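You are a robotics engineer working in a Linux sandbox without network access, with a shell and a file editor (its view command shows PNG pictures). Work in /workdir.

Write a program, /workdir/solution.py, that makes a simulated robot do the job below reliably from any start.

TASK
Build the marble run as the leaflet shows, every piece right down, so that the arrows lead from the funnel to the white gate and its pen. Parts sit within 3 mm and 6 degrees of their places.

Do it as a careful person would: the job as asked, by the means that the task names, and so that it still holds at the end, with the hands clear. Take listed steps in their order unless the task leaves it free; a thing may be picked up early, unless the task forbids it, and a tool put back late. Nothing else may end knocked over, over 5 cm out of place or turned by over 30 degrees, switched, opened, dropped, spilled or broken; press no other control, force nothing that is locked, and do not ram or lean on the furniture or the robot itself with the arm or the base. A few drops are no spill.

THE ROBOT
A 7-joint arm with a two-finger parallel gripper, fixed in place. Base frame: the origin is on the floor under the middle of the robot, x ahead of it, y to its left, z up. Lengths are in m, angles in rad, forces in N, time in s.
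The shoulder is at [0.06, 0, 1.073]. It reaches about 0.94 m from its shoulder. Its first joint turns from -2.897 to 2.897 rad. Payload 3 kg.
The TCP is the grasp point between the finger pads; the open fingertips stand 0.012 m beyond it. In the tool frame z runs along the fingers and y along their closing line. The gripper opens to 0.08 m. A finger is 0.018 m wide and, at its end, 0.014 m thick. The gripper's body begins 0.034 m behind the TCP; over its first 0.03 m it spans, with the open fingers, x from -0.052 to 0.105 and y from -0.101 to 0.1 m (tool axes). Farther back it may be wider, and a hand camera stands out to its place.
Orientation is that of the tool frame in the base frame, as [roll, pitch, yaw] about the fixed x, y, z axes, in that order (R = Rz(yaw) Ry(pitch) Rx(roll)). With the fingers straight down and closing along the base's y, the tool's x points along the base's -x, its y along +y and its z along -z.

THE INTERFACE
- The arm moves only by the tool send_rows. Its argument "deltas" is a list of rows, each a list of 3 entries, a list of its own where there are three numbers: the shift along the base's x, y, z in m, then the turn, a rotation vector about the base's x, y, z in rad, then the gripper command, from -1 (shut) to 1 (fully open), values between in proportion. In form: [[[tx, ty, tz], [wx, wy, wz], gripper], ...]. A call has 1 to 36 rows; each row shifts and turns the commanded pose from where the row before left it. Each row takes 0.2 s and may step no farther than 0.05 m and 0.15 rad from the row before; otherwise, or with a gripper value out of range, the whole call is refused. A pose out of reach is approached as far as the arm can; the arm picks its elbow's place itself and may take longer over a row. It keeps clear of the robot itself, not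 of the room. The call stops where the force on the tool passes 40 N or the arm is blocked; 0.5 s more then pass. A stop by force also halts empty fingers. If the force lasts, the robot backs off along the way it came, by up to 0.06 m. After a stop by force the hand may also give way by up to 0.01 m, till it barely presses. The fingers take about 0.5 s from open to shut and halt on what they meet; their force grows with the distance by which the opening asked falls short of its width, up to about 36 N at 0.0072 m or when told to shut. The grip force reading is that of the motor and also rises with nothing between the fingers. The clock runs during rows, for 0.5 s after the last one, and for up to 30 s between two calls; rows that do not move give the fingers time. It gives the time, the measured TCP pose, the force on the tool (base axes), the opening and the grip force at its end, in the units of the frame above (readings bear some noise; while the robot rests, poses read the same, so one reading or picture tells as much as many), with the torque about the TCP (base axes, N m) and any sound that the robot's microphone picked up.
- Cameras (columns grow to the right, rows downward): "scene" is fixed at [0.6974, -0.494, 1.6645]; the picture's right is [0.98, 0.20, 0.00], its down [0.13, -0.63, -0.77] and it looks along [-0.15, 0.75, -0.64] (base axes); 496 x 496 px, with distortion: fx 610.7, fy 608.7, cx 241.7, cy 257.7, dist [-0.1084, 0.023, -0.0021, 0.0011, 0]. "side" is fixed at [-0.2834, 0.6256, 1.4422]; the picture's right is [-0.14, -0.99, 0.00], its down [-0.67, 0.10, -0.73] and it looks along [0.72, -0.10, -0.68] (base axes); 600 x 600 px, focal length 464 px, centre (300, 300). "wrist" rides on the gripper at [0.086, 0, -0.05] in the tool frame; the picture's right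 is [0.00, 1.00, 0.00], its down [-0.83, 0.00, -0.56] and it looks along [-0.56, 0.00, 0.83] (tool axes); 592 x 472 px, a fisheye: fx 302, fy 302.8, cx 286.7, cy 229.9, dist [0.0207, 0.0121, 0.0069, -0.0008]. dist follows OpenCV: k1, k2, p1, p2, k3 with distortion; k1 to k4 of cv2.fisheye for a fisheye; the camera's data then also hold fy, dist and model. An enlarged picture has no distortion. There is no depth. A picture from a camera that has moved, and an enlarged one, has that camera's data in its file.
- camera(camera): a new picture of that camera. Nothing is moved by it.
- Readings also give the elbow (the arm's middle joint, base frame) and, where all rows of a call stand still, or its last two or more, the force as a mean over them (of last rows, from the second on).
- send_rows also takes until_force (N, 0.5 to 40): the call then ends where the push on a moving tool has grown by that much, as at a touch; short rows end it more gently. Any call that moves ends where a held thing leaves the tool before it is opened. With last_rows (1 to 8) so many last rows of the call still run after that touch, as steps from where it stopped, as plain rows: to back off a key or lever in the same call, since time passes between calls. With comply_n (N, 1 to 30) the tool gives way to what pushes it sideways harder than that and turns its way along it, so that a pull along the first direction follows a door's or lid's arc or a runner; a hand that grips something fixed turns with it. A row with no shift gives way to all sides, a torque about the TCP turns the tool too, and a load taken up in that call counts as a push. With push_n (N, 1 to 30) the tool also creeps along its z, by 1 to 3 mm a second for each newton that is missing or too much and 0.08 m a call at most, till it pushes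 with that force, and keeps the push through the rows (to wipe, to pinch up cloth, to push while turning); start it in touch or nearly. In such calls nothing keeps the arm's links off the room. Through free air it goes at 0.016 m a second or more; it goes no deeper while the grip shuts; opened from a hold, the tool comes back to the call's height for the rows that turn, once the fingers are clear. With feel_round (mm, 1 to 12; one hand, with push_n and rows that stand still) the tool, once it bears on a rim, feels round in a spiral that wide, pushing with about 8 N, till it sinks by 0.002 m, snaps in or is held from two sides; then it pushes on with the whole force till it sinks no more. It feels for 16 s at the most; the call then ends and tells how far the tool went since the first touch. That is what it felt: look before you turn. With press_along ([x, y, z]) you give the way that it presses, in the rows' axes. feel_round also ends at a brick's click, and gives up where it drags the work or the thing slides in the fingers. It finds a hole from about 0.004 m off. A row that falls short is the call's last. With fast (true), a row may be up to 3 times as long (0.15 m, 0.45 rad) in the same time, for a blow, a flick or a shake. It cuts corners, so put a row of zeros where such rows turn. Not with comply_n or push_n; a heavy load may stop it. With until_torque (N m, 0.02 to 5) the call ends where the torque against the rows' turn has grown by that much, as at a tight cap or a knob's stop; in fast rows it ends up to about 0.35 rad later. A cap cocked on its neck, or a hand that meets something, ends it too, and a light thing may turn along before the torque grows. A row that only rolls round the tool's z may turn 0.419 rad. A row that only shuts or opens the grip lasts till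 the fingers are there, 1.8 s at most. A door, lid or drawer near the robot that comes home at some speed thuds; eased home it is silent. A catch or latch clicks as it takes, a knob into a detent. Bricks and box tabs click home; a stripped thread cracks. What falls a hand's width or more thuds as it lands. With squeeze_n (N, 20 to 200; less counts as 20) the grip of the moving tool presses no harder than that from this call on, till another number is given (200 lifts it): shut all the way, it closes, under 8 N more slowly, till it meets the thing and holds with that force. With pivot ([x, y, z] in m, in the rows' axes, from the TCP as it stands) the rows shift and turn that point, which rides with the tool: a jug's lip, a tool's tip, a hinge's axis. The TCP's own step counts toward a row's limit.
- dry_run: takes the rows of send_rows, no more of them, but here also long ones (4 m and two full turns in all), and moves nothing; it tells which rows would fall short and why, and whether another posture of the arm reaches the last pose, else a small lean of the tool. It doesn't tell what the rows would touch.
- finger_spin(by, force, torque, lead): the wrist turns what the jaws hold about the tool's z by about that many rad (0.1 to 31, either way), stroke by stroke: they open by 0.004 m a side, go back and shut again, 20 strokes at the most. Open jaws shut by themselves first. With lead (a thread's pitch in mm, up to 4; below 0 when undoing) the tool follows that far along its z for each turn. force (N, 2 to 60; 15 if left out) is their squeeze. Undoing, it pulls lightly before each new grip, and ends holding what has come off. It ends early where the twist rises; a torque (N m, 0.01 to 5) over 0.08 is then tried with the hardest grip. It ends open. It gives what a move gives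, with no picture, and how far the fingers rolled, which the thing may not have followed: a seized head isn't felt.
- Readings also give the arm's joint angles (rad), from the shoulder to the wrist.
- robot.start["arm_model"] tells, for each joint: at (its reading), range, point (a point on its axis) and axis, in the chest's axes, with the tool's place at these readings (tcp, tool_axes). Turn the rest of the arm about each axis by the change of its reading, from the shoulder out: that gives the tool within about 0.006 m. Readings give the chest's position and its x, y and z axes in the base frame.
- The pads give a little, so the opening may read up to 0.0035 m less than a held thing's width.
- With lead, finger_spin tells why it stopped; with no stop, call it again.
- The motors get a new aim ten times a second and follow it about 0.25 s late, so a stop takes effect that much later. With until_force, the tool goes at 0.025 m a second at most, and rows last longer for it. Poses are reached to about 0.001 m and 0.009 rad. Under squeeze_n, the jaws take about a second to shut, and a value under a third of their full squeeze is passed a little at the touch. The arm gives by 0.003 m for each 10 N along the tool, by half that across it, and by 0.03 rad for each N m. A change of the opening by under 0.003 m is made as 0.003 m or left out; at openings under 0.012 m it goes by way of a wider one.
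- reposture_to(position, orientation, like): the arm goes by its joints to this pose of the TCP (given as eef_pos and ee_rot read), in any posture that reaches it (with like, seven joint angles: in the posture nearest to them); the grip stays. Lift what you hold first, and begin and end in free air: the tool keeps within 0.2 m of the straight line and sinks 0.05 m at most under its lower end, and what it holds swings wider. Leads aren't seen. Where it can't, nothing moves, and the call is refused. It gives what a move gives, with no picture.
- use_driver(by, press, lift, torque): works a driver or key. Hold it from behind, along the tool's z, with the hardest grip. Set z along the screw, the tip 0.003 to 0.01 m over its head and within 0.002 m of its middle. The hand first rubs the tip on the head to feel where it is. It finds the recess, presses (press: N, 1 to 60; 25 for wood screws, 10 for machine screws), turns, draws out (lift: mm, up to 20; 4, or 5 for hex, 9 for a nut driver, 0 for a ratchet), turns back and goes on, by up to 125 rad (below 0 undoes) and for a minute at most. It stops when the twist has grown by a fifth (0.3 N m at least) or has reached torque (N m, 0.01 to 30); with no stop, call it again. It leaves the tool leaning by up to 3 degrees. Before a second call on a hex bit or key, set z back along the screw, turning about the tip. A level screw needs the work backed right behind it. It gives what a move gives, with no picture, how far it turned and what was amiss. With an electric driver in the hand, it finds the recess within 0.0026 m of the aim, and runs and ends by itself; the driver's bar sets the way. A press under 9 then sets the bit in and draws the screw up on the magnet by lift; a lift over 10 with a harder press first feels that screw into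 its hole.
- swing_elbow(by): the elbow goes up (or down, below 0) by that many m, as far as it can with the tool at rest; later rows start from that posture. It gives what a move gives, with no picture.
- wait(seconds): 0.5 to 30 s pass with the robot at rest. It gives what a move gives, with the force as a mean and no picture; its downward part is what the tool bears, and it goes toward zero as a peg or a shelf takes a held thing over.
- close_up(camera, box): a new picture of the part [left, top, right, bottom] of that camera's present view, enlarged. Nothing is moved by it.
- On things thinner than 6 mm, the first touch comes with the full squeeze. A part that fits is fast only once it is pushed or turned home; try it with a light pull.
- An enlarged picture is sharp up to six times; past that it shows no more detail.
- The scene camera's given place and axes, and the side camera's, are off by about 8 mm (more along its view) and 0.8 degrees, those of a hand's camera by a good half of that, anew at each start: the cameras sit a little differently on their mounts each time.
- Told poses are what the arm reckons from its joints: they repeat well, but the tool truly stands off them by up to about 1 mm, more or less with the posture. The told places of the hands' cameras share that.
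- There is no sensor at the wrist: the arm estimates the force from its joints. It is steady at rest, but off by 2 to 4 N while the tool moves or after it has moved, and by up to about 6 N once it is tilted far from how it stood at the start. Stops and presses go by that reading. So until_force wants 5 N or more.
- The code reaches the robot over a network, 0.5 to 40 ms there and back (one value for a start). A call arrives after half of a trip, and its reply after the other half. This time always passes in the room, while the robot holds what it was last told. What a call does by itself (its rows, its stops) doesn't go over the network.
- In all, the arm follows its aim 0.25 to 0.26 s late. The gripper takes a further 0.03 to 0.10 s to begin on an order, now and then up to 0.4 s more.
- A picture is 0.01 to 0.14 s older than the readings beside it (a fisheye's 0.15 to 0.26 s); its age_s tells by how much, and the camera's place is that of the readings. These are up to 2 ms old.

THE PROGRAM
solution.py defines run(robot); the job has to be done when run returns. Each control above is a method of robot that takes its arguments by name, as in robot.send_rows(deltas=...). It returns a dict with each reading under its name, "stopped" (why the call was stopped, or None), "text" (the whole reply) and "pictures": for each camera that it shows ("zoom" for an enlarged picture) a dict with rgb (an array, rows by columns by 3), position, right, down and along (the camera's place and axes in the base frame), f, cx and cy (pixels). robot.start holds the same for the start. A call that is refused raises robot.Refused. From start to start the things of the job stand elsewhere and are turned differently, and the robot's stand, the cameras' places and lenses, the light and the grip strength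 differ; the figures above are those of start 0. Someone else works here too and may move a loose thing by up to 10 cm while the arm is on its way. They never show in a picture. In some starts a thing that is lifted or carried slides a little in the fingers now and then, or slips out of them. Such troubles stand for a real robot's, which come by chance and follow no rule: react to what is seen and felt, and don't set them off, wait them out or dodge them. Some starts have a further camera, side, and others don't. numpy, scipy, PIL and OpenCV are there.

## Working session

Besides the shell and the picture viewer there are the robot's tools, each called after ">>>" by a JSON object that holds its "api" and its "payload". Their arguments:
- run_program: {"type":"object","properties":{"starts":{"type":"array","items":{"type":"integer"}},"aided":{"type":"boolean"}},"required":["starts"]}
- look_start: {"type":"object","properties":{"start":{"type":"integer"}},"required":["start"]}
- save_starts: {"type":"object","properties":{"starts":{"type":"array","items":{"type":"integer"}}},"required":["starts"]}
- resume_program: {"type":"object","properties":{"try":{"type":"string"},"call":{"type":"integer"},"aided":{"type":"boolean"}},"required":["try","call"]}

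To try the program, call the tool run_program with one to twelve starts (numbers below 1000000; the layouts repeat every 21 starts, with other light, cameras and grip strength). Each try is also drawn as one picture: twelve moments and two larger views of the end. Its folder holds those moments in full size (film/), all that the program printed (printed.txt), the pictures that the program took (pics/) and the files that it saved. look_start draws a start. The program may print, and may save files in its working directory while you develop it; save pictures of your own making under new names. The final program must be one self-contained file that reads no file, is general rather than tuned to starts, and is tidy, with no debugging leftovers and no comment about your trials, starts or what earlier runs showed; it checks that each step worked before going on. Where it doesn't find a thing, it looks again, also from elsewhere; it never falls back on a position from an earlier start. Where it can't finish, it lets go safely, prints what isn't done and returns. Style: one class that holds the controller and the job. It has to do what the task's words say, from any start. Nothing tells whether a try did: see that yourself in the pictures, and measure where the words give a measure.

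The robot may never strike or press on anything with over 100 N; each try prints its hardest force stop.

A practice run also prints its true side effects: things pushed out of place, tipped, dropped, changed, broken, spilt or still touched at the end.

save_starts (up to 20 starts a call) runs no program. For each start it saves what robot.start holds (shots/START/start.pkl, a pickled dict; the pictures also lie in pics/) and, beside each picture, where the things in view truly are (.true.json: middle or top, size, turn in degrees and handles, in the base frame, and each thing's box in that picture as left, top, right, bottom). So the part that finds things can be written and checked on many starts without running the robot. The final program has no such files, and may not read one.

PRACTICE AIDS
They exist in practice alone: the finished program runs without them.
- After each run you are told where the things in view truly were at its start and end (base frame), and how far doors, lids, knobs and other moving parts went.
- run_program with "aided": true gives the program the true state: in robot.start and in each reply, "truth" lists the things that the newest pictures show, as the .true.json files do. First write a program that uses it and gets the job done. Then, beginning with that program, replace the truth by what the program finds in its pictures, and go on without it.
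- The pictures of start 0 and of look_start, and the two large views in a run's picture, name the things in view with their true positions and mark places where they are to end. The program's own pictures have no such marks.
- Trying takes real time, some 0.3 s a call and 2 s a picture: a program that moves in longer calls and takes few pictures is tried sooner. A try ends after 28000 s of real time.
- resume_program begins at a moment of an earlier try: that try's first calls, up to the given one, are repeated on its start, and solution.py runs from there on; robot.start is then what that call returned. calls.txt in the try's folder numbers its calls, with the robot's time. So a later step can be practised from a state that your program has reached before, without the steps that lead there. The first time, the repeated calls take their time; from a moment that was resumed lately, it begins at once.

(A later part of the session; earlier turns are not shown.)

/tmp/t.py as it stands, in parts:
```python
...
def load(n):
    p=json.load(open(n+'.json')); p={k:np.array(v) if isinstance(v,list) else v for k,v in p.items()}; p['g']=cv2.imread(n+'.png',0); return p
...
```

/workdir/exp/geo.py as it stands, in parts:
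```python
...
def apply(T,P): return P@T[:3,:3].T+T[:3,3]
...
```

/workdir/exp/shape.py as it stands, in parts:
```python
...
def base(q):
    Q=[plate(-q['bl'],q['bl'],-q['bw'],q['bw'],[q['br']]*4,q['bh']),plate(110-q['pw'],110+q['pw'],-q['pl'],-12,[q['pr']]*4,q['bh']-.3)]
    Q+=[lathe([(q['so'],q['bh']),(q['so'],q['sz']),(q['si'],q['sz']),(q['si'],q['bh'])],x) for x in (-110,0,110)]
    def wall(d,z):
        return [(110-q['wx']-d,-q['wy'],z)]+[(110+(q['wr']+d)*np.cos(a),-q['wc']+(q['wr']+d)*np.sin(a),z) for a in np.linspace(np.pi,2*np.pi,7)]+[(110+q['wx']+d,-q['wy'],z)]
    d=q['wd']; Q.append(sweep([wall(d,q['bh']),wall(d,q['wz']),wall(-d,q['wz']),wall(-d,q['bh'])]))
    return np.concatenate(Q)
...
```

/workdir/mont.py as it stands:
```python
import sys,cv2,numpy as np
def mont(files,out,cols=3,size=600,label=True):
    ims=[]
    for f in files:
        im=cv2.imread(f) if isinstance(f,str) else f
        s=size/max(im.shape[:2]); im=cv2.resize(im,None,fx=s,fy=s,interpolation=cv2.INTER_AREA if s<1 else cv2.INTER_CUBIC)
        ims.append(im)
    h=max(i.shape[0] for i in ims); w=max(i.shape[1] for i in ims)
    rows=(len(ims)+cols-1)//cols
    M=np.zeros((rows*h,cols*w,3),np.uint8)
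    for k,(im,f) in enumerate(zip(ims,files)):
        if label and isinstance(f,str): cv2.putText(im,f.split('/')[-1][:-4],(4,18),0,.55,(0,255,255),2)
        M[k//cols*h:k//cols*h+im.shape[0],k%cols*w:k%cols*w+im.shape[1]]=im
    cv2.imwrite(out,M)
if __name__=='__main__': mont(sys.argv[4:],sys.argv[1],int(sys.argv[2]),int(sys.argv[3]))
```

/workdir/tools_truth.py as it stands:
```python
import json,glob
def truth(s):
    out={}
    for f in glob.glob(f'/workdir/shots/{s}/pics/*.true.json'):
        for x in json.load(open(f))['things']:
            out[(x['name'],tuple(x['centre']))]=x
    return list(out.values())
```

```bash
cd /workdir && mkdir -p src && cat > src/a_geometry.py <<'E'
"""Builds the marble run of the leaflet.

The hand's camera is calibrated on the room, and the base and the pieces are found by fitting
their shapes to its pictures. Each piece is then gripped, measured in the hand, felt down into
its socket and checked by eye. A piece that lies on its side or is hard to reach is tilted or
set down on the way. Poses are 4 x 4 matrices in the robot's base frame, in metres.
"""
from itertools import combinations, product
from types import SimpleNamespace

import cv2
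import numpy as np
from numpy.linalg import inv, norm
from scipy import ndimage
from scipy.optimize import least_squares
from scipy.sparse.csgraph import connected_components
from scipy.spatial import ConvexHull, cKDTree
from scipy.spatial.transform import Rotation

# The leaflet's steps: colour, kind, place along the base in socket spacings (the pen is at +1),
# storey, and turn against the base. Unturned, an arrow points to the pen's end of the base and
# the gate opens into the pen.
LEAFLET = [
    ("blue", "tube", -1, 0, 0), ("blue", "tube", 0, 0, 0), ("white", "gate", 1, 0, 0),
    ("blue", "tube", -1, 1, 0), ("red", "chute", 0.5, 1, 0),
    ("green", "chute", -0.5, 2, 0), ("yellow", "tube", 1, 2, 0),
    ("orange", "chute", -0.5, 3, np.pi), ("yellow", "tube", 1, 3, 0),
    ("teal", "spire", -1, 4, 0), ("purple", "chute", 0.5, 4, np.pi),
    ("yellow", "tube", 1, 5, 0),
    ("pink", "funnel", 1, 6, 0),
]

# The kit at its nominal size; its true scale is measured on the base.
SPACING = 0.110       # between sockets
STOREY = 0.036        # from piece to piece in a column
FIRST_FOOT = 0.011    # of the lowest pieces, over the base's underside
SPIGOT = 0.009        # how deep a piece sinks into the one below
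BOARD = 0.006         # thickness of the work board

X, Y, Z = np.eye(3)
FINGERS_DOWN = np.diag([-1.0, 1.0, -1.0, 1.0])
FULL_OPENING = 0.08


# Rigid motions

def shift(vector):
    pose = np.eye(4)
    pose[:3, 3] = vector
    return pose


def turn(vector, about=(0, 0, 0)):
    pose = np.eye(4)
    pose[:3, :3] = cv2.Rodrigues(np.asarray(vector, float))[0]
    pose[:3, 3] = about - pose[:3, :3] @ about
    return pose


def frame(position, axes):
    pose = shift(position)
    pose[:3, :3] = Rotation.from_matrix(np.transpose(axes)).as_matrix()
    return pose


def moved(pose, points):
    """Points under a pose, or under each of a stack of poses."""
    origin = pose[..., None, :3, 3] if np.ndim(points) > 1 else pose[..., :3, 3]
    return points @ np.swapaxes(pose[..., :3, :3], -1, -2) + origin


def turn_between(start, end):
    return Rotation.from_matrix(end[..., :3, :3] @ np.swapaxes(start[..., :3, :3], -1, -2)).as_rotvec()


def unit(vectors):
    return vectors / (norm(vectors, axis=-1, keepdims=True) + 1e-12)


def bearing(vectors):
    return np.arctan2(vectors[..., 1], vectors[..., 0])


def wrapped(angle, middle=0.0):
    return (angle - middle + np.pi) % (2 * np.pi) + middle - np.pi


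def circle(count):
    return np.arange(count) * 2 * np.pi / count


def lean_and_yaw(tools):
    """Splits tool orientations into a yaw with the fingers down and a lean (rotation vector)."""
    along = tools[..., :3, 2]
    lean = unit(np.cross(-Z, along)) * np.arccos(np.clip(-along[..., 2:], -1, 1))
    return lean, bearing(Rotation.from_rotvec(-lean).apply(-tools[..., :3, 0]))


# Shapes, drawn in mm as quadrilaterals that run anticlockwise seen from outside

def skin(rings):
    rings = np.asarray(rings, float)
    corners = [rings[:-1, :-1], rings[:-1, 1:], rings[1:, 1:], rings[1:, :-1]]
    return np.stack(corners, 2).reshape(-1, 4, 3)


def lathe(profile, sides, x=0.0, start=0.0, end=2 * np.pi):
    angles = np.linspace(start, end, round(sides * (end - start) / (2 * np.pi)) + 1)
    return skin([[(x + r * np.cos(a), r * np.sin(a), z) for a in angles] for r, z in profile])


def draw_kind(kind, fine):
    """A piece standing on z = 0. The rough drawing leaves out the chamfers."""
    sides = 40 if fine else 16
    foot = ([(11.9, 0), (13, 1.5)] if fine else [(12.6, 0)]) + [(13, 9), (16, 9)]
    rim = ([(16, 44.4), (15.4, 45)] if fine else [(16, 45)]) + [(13.8, 45)]
    tube = [(10.5, 0)] + foot + rim + [(13.8, 9), (10.5, 7), (10.5, 0)]
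    if kind == "tube":
        return [lathe(tube, sides)]
    if kind == "spire":
        return [lathe([(0, 0)] + foot + [(16, 21), (2, 49), (0, 49)], sides)]
    if kind == "funnel":
        bowl = [(16, 17), (29, 31), (29, 43), (26.5, 43), (26.5, 32), (9.5, 17), (9.5, 0)]
        return [lathe([(9.5, 0)] + foot + bowl, sides)]
    if kind == "gate":
        sill, floor = [(0, 0)] + foot + [(16, 13)], [(13.8, 13), (0, 13)]
        lintel = [(16, 35)] + rim + [(13.8, 35)]
        left, right = np.radians([-90 - 37.5, -90 + 37.5])
        return [lathe(sill + lintel + floor, sides, 0, right, left + 2 * np.pi),
                lathe(sill + floor, sides, 0, left, right),
                lathe(lintel + lintel[:1], sides, 0, left, right)]
    if kind == "chute":
        def sloped(x, y, z):
            return x, y, 21.4 + z - 0.075 * x
        section = [(-12, -8), (12, -8), (12, 8), (9.5, 8), (9.5, -5), (-9.5, -5), (-9.5, 8), (-12, 8), (-12, -8)]
        arrow = [[(-20, -1.4), (7, -1.4), (7, 1.4), (-20, 1.4)], [(7, -4.6), (20, 0), (7, 4.6), (7, 0)]]
        return [lathe([(0, 0)] + foot + rim + [(13.8, 20), (0, 20)], sides, -55), lathe(tube, sides, 55),
                skin([[sloped(x, y, z) for y, z in section] for x in (-45, 45)]),
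                [[sloped(x, 12.2 * side, z) for x, z in outline[::-side]] for side in (-1, 1) for outline in arrow]]

    def corner(x, y, quarter):
        return [(x + 19.7 * np.cos(a), y + 19.7 * np.sin(a)) for a in np.radians(90 * quarter + np.arange(0, 91, 18))]

    def pen(out, z):
        bow = [(110 - (27 + out) * np.cos(a), -60 - (27 + out) * np.sin(a), z) for a in np.linspace(0, np.pi, 7)]
        return [(90 - out, -12, z)] + bow + [(130 + out, -12, z)]
    plate = (corner(120, 15, 0) + corner(-120, 15, 1) + corner(-120, -15, 2) + [(80.3, -34.7)]
             + corner(100, -70, 2) + corner(120, -70, 3) + [(139.7, 15)])
    hub = [(110, 0)] * len(plate)
    return ([skin([[(x, y, z) for x, y in ring] for ring, z in ((hub, 0), (plate, 0), (plate, 7), (hub, 7))]),
             skin([pen(1.5, 7), pen(1.5, 19), pen(-1.5, 19), pen(-1.5, 7)])]
            + [lathe([(17, 7), (17, 20), (13.8, 20), (13.8, 7)], sides, x) for x in (-110, 0, 110)])


def cover(quads, gap):
    """Points all over the quadrilaterals, at most a gap apart."""
    points = []
    for a, b, c, d in quads:
        u = np.linspace(0, 1, int(max(norm(b - a), norm(c - d)) / gap) + 2)[:, None, None]
        v = np.linspace(0, 1, int(max(norm(d - a), norm(c - b)) / gap) + 2)[:, None]
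        points.append(((a + (b - a) * u) * (1 - v) + (d + (c - d) * u) * v).reshape(-1, 3))
    return np.unique(np.concatenate(points).round(5), axis=0)


def make_shape(kind, fine):
    """A kind's faces, and points along their edges with the two faces that meet there."""
    quads = np.concatenate(draw_kind(kind, fine)) / 1000
    normals = unit(np.cross(quads[:, 2] - quads[:, 0], quads[:, 3] - quads[:, 1]))
    edges = {}
    for face, quad in enumerate(quads.round(6).tolist()):
        for a, b in zip(quad, quad[1:] + quad[:1]):
            if a != b:
                edges.setdefault((*min(a, b), *max(a, b)), []).append(face)
    points, directions, faces = [], [], []
    for ends, shared in edges.items():
        a, b = np.reshape(ends, (2, 3))
        count = max(1, round(norm(b - a) / (0.002 if fine else 0.005)))
        points += [a + (b - a) * (i + 0.5) / count for i in range(count)]
        directions += [b - a] * count
        faces += [(shared[0], shared[-1])] * count
    one, other = np.transpose(faces)
    return SimpleNamespace(quads=quads, normals=normals, points=np.array(points), one=one, other=other,
                           directions=unit(np.array(directions)),
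                           sharp=(one == other) | ((normals[one] * normals[other]).sum(1) < 0.85))


KINDS = ("tube", "gate", "chute", "spire", "funnel", "base")
ROUGH = {kind: make_shape(kind, False) for kind in KINDS}
FINE = {kind: make_shape(kind, True) for kind in KINDS}
SURFACE = {kind: cover(ROUGH[kind].quads, 0.003) for kind in KINDS}
MIDDLE = 0.024 * Z


def hand_blocks(opening):
    """The fingers, the gripper's body, the wrist and what is fixed to them, as blocks of two
    rectangles each, in the tool frame. The camera's block comes last."""
    def block(*levels):
        return [[(x0, y0, z), (x1, y0, z), (x1, y1, z), (x0, y1, z)] for x0, x1, y0, y1, z in levels]
    half = 500 * opening
    finger = np.array([block((-9, 9, half, half + 14.5, 12), (-9, 9, half, half + 14.5, -6)),
                       block((-9, 9, half + 8, half + 15, -6), (-11, 11, half + 13, half + 27, -24)),
                       block((-11, 11, half + 13, half + 27, -24), (-11, 11, half + 13, half + 27, -36))])
    camera = [[(106, y, -65), (86, y, -79), (72, y, -59), (92, y, -45)] for y in (-15, 15)]
    return np.concatenate([finger, finger * [1, -1, 1], [
        block((-20, 20, -102, 102, -34), (-32, 32, -102, 102, -105)),
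        block((-45, 45, -90, 90, -110), (-45, 45, -90, 90, -150)),
        block((-52, -27, -17, 17, -43), (-52, -27, -17, 17, -83)),
        block((25, 30, -7, 7, -82), (75, 80, -7, 7, -62)), camera]]) / 1000


def hand_points(opening):
    points = []
    for index, block in enumerate(hand_blocks(opening)):
        quads = np.concatenate([block, skin(block[:, [0, 1, 2, 3, 0]])])
        points.append(cover(quads, 0.007 if index < 6 else 0.016))
    return np.concatenate(points)

E
cat > src/d_arm.py <<'E'
    # The arm

    def tool(self):
        """The measured pose of the tool."""
        return frame(self.reading["eef_pos"], Rotation.from_euler("xyz", self.reading["ee_rot"]).as_matrix().T)

    def roll(self, tools):
        """About where the last joint stands at these poses."""
        angle = bearing(tools[..., :3, 3] - self.shoulder) - lean_and_yaw(tools)[1]
        return wrapped(angle, self.arm.range[6].mean())

    def chain(self, joints):
        """For sets of joint angles: the tool's pose, and a point on each joint's axis and that axis."""
        link = np.tile(shift(self.arm.chest), (len(joints), 1, 1))
        points, axes = [], []
        for angle, point, axis in zip((joints - self.arm.at).T, self.arm.point, self.arm.axis):
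            points.append(moved(link, point))
            axes.append(link[:, :3, :3] @ axis)
            joint = np.tile(np.eye(4), (len(joints), 1, 1))
            joint[:, :3, :3] = Rotation.from_rotvec(angle[:, None] * axis).as_matrix()
            joint[:, :3, 3] = point - joint[:, :3, :3] @ point
            link = link @ joint
        return link @ frame(self.arm.tcp, self.arm.tool_axes), np.stack(points, 1), np.stack(axes, 1)

    def postures(self, tools):
        """Joint angles with the elbow up, the joints' places, and how far from its limits the
        arm then is (rad; negative where it doesn't reach)."""
        joints = np.tile([0, 0.3, 0, 1.8, 0, 1.05, 0], (len(tools), 1))
        joints[:, 0], joints[:, 6] = bearing(tools[:, :3, 3] - self.shoulder), self.roll(tools)
        for _ in range(16):
            reached, points, axes = self.chain(joints)
            error = np.hstack([tools[:, :3, 3] - reached[:, :3, 3], 0.3 * turn_between(reached, tools)])
            effect = np.dstack([np.cross(axes, reached[:, None, :3, 3] - points), 0.3 * axes])
            effect[:, 2] = 0
            step = effect @ np.linalg.solve(effect.transpose(0, 2, 1) @ effect + 2e-4 * np.eye(6), error[..., None])
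            joints += step[..., 0] / np.maximum(1, abs(step).max(1) / 0.4)
        low, high = self.arm.range.T.copy()
        low[3:6], high[4] = (0.55, -2.0, 0.2), 2.0    # short of a straight elbow or wrist
        spare = np.minimum(joints - low, high - joints).min(1)
        return joints, points, np.where(norm(error, axis=1) < 0.001, spare, -1.0)

    def between(self, start, end, step):
        """Poses from after start up to end, the wrist turning the way that its joint allows."""
        (lean0, yaw0), (lean1, _) = lean_and_yaw(start), lean_and_yaw(end)
        swing = wrapped(bearing(end[:3, 3] - self.shoulder) - bearing(start[:3, 3] - self.shoulder))
        spin, way = swing + self.roll(start) - self.roll(end), end[:3, 3] - start[:3, 3]
        count = int(max(norm(way) / step, (abs(spin) + norm(lean1 - lean0)) / 0.13)) + 1
        return np.array([shift(start[:3, 3] + t * way) @ turn(lean0 + t * (lean1 - lean0))
                         @ turn((yaw0 + t * spin) * Z) @ FINGERS_DOWN for t in np.arange(1, count + 1) / count])

    def rows(self, poses, step):
        """The rows that lead from the commanded pose through these poses."""
        rows, grip = [], 2 * self.opening / FULL_OPENING - 1
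        for start, end in zip([self.aim, *poses], poses):
            way, twist = end[:3, 3] - start[:3, 3], turn_between(start, end)
            count = int(max(norm(way) / step, norm(twist) / 0.145)) + 1
            rows += [[(way / count).tolist(), (twist / count).tolist(), float(grip)]] * count
        return rows

    def follow(self, poses, step=0.045, **options):
        """Moves through the poses and tells whether the tool got to the last one."""
        rows = self.rows(poses, step)
        for first in range(0, len(rows), 36):
            self.reading = self.robot.send_rows(deltas=rows[first:first + 36], **options)
            if self.reading["stopped"] or "out of reach" in self.reading["text"]:
                self.aim = self.tool()
                return False
        self.aim = poses[-1]
        return True

E
cat > exp/e4.py <<'E'
    def __init__(self, robot):
        self.robot, self.reading = robot, robot.start
        self.arm = SimpleNamespace(chest=robot.start["chest position"], **{k: np.array(v) for k, v in robot.start["arm_model"].items()})
        self.shoulder = self.arm.point[0] + self.arm.chest
        self.aim, self.opening = self.tool(), FULL_OPENING
        w=robot.start['pictures']['wrist']
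        self.mount=inv(self.aim)@frame(w['position'],[w['right'],w['down'],w['along']])
    def view(self,cam,yaw,tilt):
        R=turn(yaw*Z)@FINGERS_DOWN@turn(tilt*Y)
        T=shift(cam-(R@self.mount)[:3,3])@R
        out=unit((cam-self.shoulder)*[1,1,0])
        ds=sorted(np.arange(-.3,.2,.02),key=abs)
        C=np.array([shift(out*d)@T for d in ds]); q,_,sp=self.postures(C); i=np.argmax(sp>.2)
        ok=self.follow(list(self.between(self.aim,C[i],.044))+[C[i]])
        self.f.write(f"{ok} {ds[i]:.2f} {sp[i]:.2f} {q[i].round(2)} {np.round(self.reading['joint angles']-q[i],2)}\n")
        self.robot.camera(camera='wrist')
    def go(self):
        self.f=open('log.txt','w')
        s=self.robot.start['pictures']['scene']; z=self.aim[2,3]-.3
        A=s['position']+s['along']*(z-s['position'][2])/s['along'][2]
        az=bearing(A-self.shoulder); out=np.array([np.cos(az),np.sin(az),0]); A=np.r_[self.shoulder[:2],z]+.55*out
        self.view(A-.25*out+.42*Z,az,0)
        for y in (-1.3,1.3,2.9): self.view(A+.45*Z,az+y,.55)
        bx,by,bz,yaw=min(BOARDS,key=lambda b:norm(np.array(b[4:])-self.robot.start['eef_pos']))[:4]
        B=shift([bx,by,bz])@turn((np.radians(yaw)+np.pi/2)*Z); yaw=bearing(B[:3,0])
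        self.f.write(f'aim {az:.2f} {bearing(B[:3,3]-self.shoulder):.2f}\n')
        for u in (-.39,-.13,.13,.39): self.view(moved(B,np.array([.14,u,.33])),yaw+2.7+u*1.5,.5)
        for u in (.39,.13,-.13,-.39): self.view(moved(B,np.array([-.17,u,.32])),yaw,.25)
        self.f.close()
def run(robot): MarbleRun(robot).go()
E
python3 - <<'E'
from tools_truth import *
import pickle
B=[]
for s in range(21):
    t=truth(s)+truth(s+21); d=pickle.load(open(f'shots/{s}/start.pkl','rb'))
    w=[x for x in t if 'board' in x['name']] or [x for x in t if 'base' in x['name']]
    w=w[0]; 
    if s==18 and 'base' in w['name']: w=dict(centre=[.55,-.17,.74],yaw=-92); print('guess')
    B.append(w['centre']+[w['yaw']]+d['eef_pos'])
open('solution.py','w').write(open('src/a_geometry.py').read()+f'BOARDS={B}\nclass MarbleRun:\n'+open('src/d_arm.py').read()+open('exp/e4.py').read())
E
time python3 -c "
import solution as s
print({k:(len(s.FINE[k].quads),len(s.FINE[k].points),len(s.ROUGH[k].points),len(s.SURFACE[k])) for k in s.KINDS}, len(s.hand_points(.05)))"
```

```text
guess
{'tube': (400, 2456, 464, 1472), 'gate': (480, 2532, 504, 1578), 'chute': (772, 5390, 1142, 4333), 'spire': (280, 1656, 320, 1186), 'funnel': (440, 2696, 592, 2240), 'base': (477, 7739, 2734, 39603)} 968
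real	0m0.588s
user	0m0.690s
sys	0m0.052s
```

>>> {"api": "run_program", "payload": {"starts": [1,2,4], "aided": true}}

```text
start 1: the program ran to its end; ended at 41 s after 24 calls; force stops 0; side effects: none; picture: runs/007_start1/film.png
truly, at the start (base frame, m): marble run base middle [0.448, 0.392, 0.765], turned -44.0 degrees; blue marble tube middle [0.236, 0.704, 0.778], turned -137.0 degrees; blue marble tube middle [0.26, 0.562, 0.778], turned 88.0 degrees; white marble gate middle [0.457, 0.191, 0.778], turned -104.0 degrees; blue marble tube middle [0.144, 0.574, 0.778], turned 47.0 degrees; red marble chute middle [0.676, 0.402, 0.776], turned 111.0 degrees; green marble chute middle [0.387, 0.652, 0.778], turned 135.0 degrees; yellow marble tube middle [0.531, 0.149, 0.778], turned 66.0 degrees; orange marble chute middle [0.577, 0.505, 0.776], turned -130.0 degrees; yellow marble tube middle [0.427, 0.264, 0.778], turned -158.0 degrees; purple marble chute middle [0.778, 0.171, 0.776], turned -47.0 degrees; teal marble spire middle [0.359, 0.329, 0.781], turned -16.0 degrees; yellow marble tube middle [0.595, 0.254, 0.778], turned -67.0 degrees; pink marble funnel middle [0.656, 0.18, 0.777], turned 178.0 degrees
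truly, at the end (base frame, m): marble run base middle [0.448, 0.392, 0.765], turned -44.0 degrees; blue marble tube middle [0.236, 0.704, 0.778], turned -137.0 degrees; blue marble tube middle [0.26, 0.562, 0.778], turned 88.0 degrees; white marble gate middle [0.457, 0.191, 0.778], turned -104.0 degrees; blue marble tube middle [0.144, 0.574, 0.778], turned 47.0 degrees; red marble chute middle [0.676, 0.402, 0.776], turned 111.0 degrees; green marble chute middle [0.387, 0.652, 0.778], turned 135.0 degrees; yellow marble tube middle [0.531, 0.149, 0.778], turned 66.0 degrees; orange marble chute middle [0.577, 0.505, 0.776], turned -130.0 degrees; yellow marble tube middle [0.427, 0.264, 0.778], turned -158.0 degrees; purple marble chute middle [0.778, 0.171, 0.776], turned -47.0 degrees; teal marble spire middle [0.359, 0.329, 0.781], turned -16.0 degrees; yellow marble tube middle [0.595, 0.254, 0.778], turned -67.0 degrees; pink marble funnel middle [0.656, 0.18, 0.777], turned 178.0 degrees; pink t-shirt middle [0.972, 0.223, 0.781], its own corners (two of the hem, then the upper outer ends) [[1.033, 0.171, 0.75], [0.975, 0.215, 0.75], [1.005, 0.328, 0.75], [0.959, 0.129, 0.75]], the middle of its top edge [0.928, 0.297, 0.754], 20% lying open

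start 2: the program ran to its end; ended at 39 s after 24 calls; force stops 0; side effects: none; picture: runs/007_start2/film.png
truly, at the start (base frame, m): marble run base middle [0.54, -0.116, 0.764], turned -90.0 degrees; blue marble tube middle [0.408, 0.25, 0.776], turned -134.0 degrees; blue marble tube middle [0.508, 0.181, 0.776], turned -54.0 degrees; white marble gate middle [0.432, -0.354, 0.776], turned 136.0 degrees; blue marble tube middle [0.419, 0.186, 0.776], turned 127.0 degrees; red marble chute middle [0.638, -0.176, 0.776], turned -92.0 degrees; green marble chute middle [0.654, 0.151, 0.776], turned -90.0 degrees; yellow marble tube middle [0.408, -0.553, 0.77], turned -73.0 degrees; orange marble chute middle [0.587, 0.151, 0.776], turned -90.0 degrees; yellow marble tube middle [0.549, -0.576, 0.77], turned 80.0 degrees; purple marble chute middle [0.658, -0.375, 0.776], turned -133.0 degrees; teal marble spire middle [0.436, -0.152, 0.778], turned 163.0 degrees; yellow marble tube middle [0.589, -0.546, 0.763], turned -4.0 degrees; pink marble funnel middle [0.512, -0.406, 0.775], turned 158.0 degrees; blue work board middle [0.547, -0.116, 0.751], turned -90.0 degrees
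truly, at the end (base frame, m): marble run base middle [0.54, -0.116, 0.764], turned -90.0 degrees; blue marble tube middle [0.408, 0.25, 0.776], turned -134.0 degrees; blue marble tube middle [0.508, 0.181, 0.776], turned -54.0 degrees; white marble gate middle [0.432, -0.354, 0.776], turned 136.0 degrees; blue marble tube middle [0.419, 0.186, 0.776], turned 127.0 degrees; red marble chute middle [0.638, -0.176, 0.776], turned -92.0 degrees; green marble chute middle [0.654, 0.151, 0.776], turned -90.0 degrees; yellow marble tube middle [0.408, -0.553, 0.77], turned -73.0 degrees; orange marble chute middle [0.587, 0.151, 0.776], turned -90.0 degrees; yellow marble tube middle [0.549, -0.576, 0.77], turned 80.0 degrees; purple marble chute middle [0.658, -0.375, 0.776], turned -133.0 degrees; teal marble spire middle [0.436, -0.152, 0.778], turned 163.0 degrees; yellow marble tube middle [0.589, -0.546, 0.763], turned -4.0 degrees; pink marble funnel middle [0.512, -0.406, 0.775], turned 158.0 degrees; pink t-shirt middle [0.786, -0.609, 0.78], its own corners (two of the hem, then the upper outer ends) [[0.791, -0.688, 0.75], [0.782, -0.616, 0.75], [0.884, -0.559, 0.749], [0.709, -0.664, 0.749]], the middle of its top edge [0.808, -0.525, 0.753], 20% lying open

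start 4: the program ran to its end; ended at 38 s after 24 calls; force stops 0; side effects: none; picture: runs/007_start4/film.png
truly, at the start (base frame, m): marble run base middle [0.435, 0.35, 0.762], turned -48.0 degrees; blue marble tube middle [0.167, 0.371, 0.762], turned 129.0 degrees; blue marble tube middle [0.317, 0.586, 0.774], turned 82.0 degrees; white marble gate middle [0.432, 0.163, 0.774], turned -151.0 degrees; blue marble tube middle [0.199, 0.472, 0.774], turned 151.0 degrees; red marble chute middle [0.699, 0.243, 0.772], turned -138.0 degrees; green marble chute middle [0.361, 0.646, 0.774], turned 135.0 degrees; yellow marble tube middle [0.468, 0.068, 0.769], turned -94.0 degrees; orange marble chute middle [0.18, 0.573, 0.774], turned -148.0 degrees; yellow marble tube middle [0.776, 0.076, 0.769], turned -6.0 degrees; purple marble chute middle [0.554, 0.426, 0.774], turned 125.0 degrees; teal marble spire middle [0.284, 0.228, 0.759], turned -160.0 degrees; yellow marble tube middle [0.677, 0.076, 0.774], turned 69.0 degrees; pink marble funnel middle [0.585, 0.165, 0.773], turned -43.0 degrees
truly, at the end (base frame, m): marble run base middle [0.435, 0.35, 0.762], turned -48.0 degrees; blue marble tube middle [0.167, 0.371, 0.762], turned 129.0 degrees; blue marble tube middle [0.317, 0.586, 0.774], turned 82.0 degrees; white marble gate middle [0.432, 0.163, 0.774], turned -151.0 degrees; blue marble tube middle [0.199, 0.472, 0.774], turned 151.0 degrees; red marble chute middle [0.699, 0.243, 0.772], turned -138.0 degrees; green marble chute middle [0.361, 0.646, 0.774], turned 135.0 degrees; yellow marble tube middle [0.468, 0.068, 0.769], turned -94.0 degrees; orange marble chute middle [0.18, 0.573, 0.774], turned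 -148.0 degrees; yellow marble tube middle [0.776, 0.076, 0.769], turned -6.0 degrees; purple marble chute middle [0.554, 0.426, 0.774], turned 125.0 degrees; teal marble spire middle [0.284, 0.228, 0.759], turned -160.0 degrees; yellow marble tube middle [0.677, 0.076, 0.774], turned 69.0 degrees; pink marble funnel middle [0.585, 0.165, 0.773], turned -43.0 degrees; pink t-shirt middle [0.945, 0.142, 0.778], its own corners (two of the hem, then the upper outer ends) [[1.001, 0.087, 0.748], [0.947, 0.134, 0.747], [0.986, 0.245, 0.747], [0.924, 0.05, 0.747]], the middle of its top edge [0.906, 0.22, 0.751], 20% lying open
```

```bash
cd /workdir; ls runs; cat runs/*_start4/log.txt; python3 mont.py /tmp/a.png 4 480 $(ls runs/*_start4/pics/*wrist.png | tail -12)
```

```text
003_start0
004_start0
005_start17
006_start17
007_start1
007_start2
007_start4
True 0.00 0.57 [ 0.57 -0.53  0.    2.47 -0.    1.21 -0.  ] [-0.25 -0.01  0.21 -0.    0.12  0.01 -0.1 ]
True 0.00 1.12 [0.32 0.18 0.   1.74 0.47 1.52 0.96] [-0.15 -0.    0.16  0.01 -0.02 -0.01  0.01]
True 0.00 1.19 [ 0.81  0.18  0.    1.74 -0.47  1.52 -0.96] [-0.39  0.01  0.43 -0.   -0.07  0.03  0.05]
True 0.00 0.26 [ 0.6  -0.37  0.    2.54 -0.32  0.46 -2.62] [-0.1  -0.01  0.1   0.01  0.08 -0.01 -0.06]
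aim 0.57 0.75
True 0.00 0.33 [ 0.27  0.42  0.    1.82 -0.53  0.53 -2.17] [ 0.03 -0.01 -0.03  0.01  0.02 -0.   -0.02]
True 0.02 0.22 [ 0.59  0.23  0.    2.11 -0.6   0.42 -2.14] [-0.12 -0.    0.12  0.   -0.05  0.01  0.03]
True 0.00 0.20 [ 0.98  0.19  0.    2.17 -0.62  0.4  -2.12] [-0.31  0.01  0.32 -0.01 -0.11  0.04  0.07]
True 0.00 0.27 [ 1.32  0.44  0.    1.81 -0.46  0.47 -2.33] [-0.38  0.04  0.43 -0.03 -0.3   0.09  0.18]
True 0.00 1.00 [1.44 0.27 0.   1.87 0.17 1.2  0.63] [-0.28  0.02  0.31 -0.01 -0.09 -0.    0.06]
True 0.00 0.71 [ 1.03 -0.09  0.    2.33  0.08  1.14  0.25] [-0.14 -0.    0.14 -0.    0.01  0.01 -0.01]
True 0.00 0.69 [ 0.48 -0.1   0.    2.34 -0.07  1.14 -0.22] [ 0.22 -0.01 -0.21  0.   -0.02  0.01  0.02]
True 0.00 0.99 [ 0.05  0.24  0.    1.92 -0.17  1.19 -0.61] [ 0.38  0.01 -0.4   0.01  0.1  -0.01 -0.07]
```

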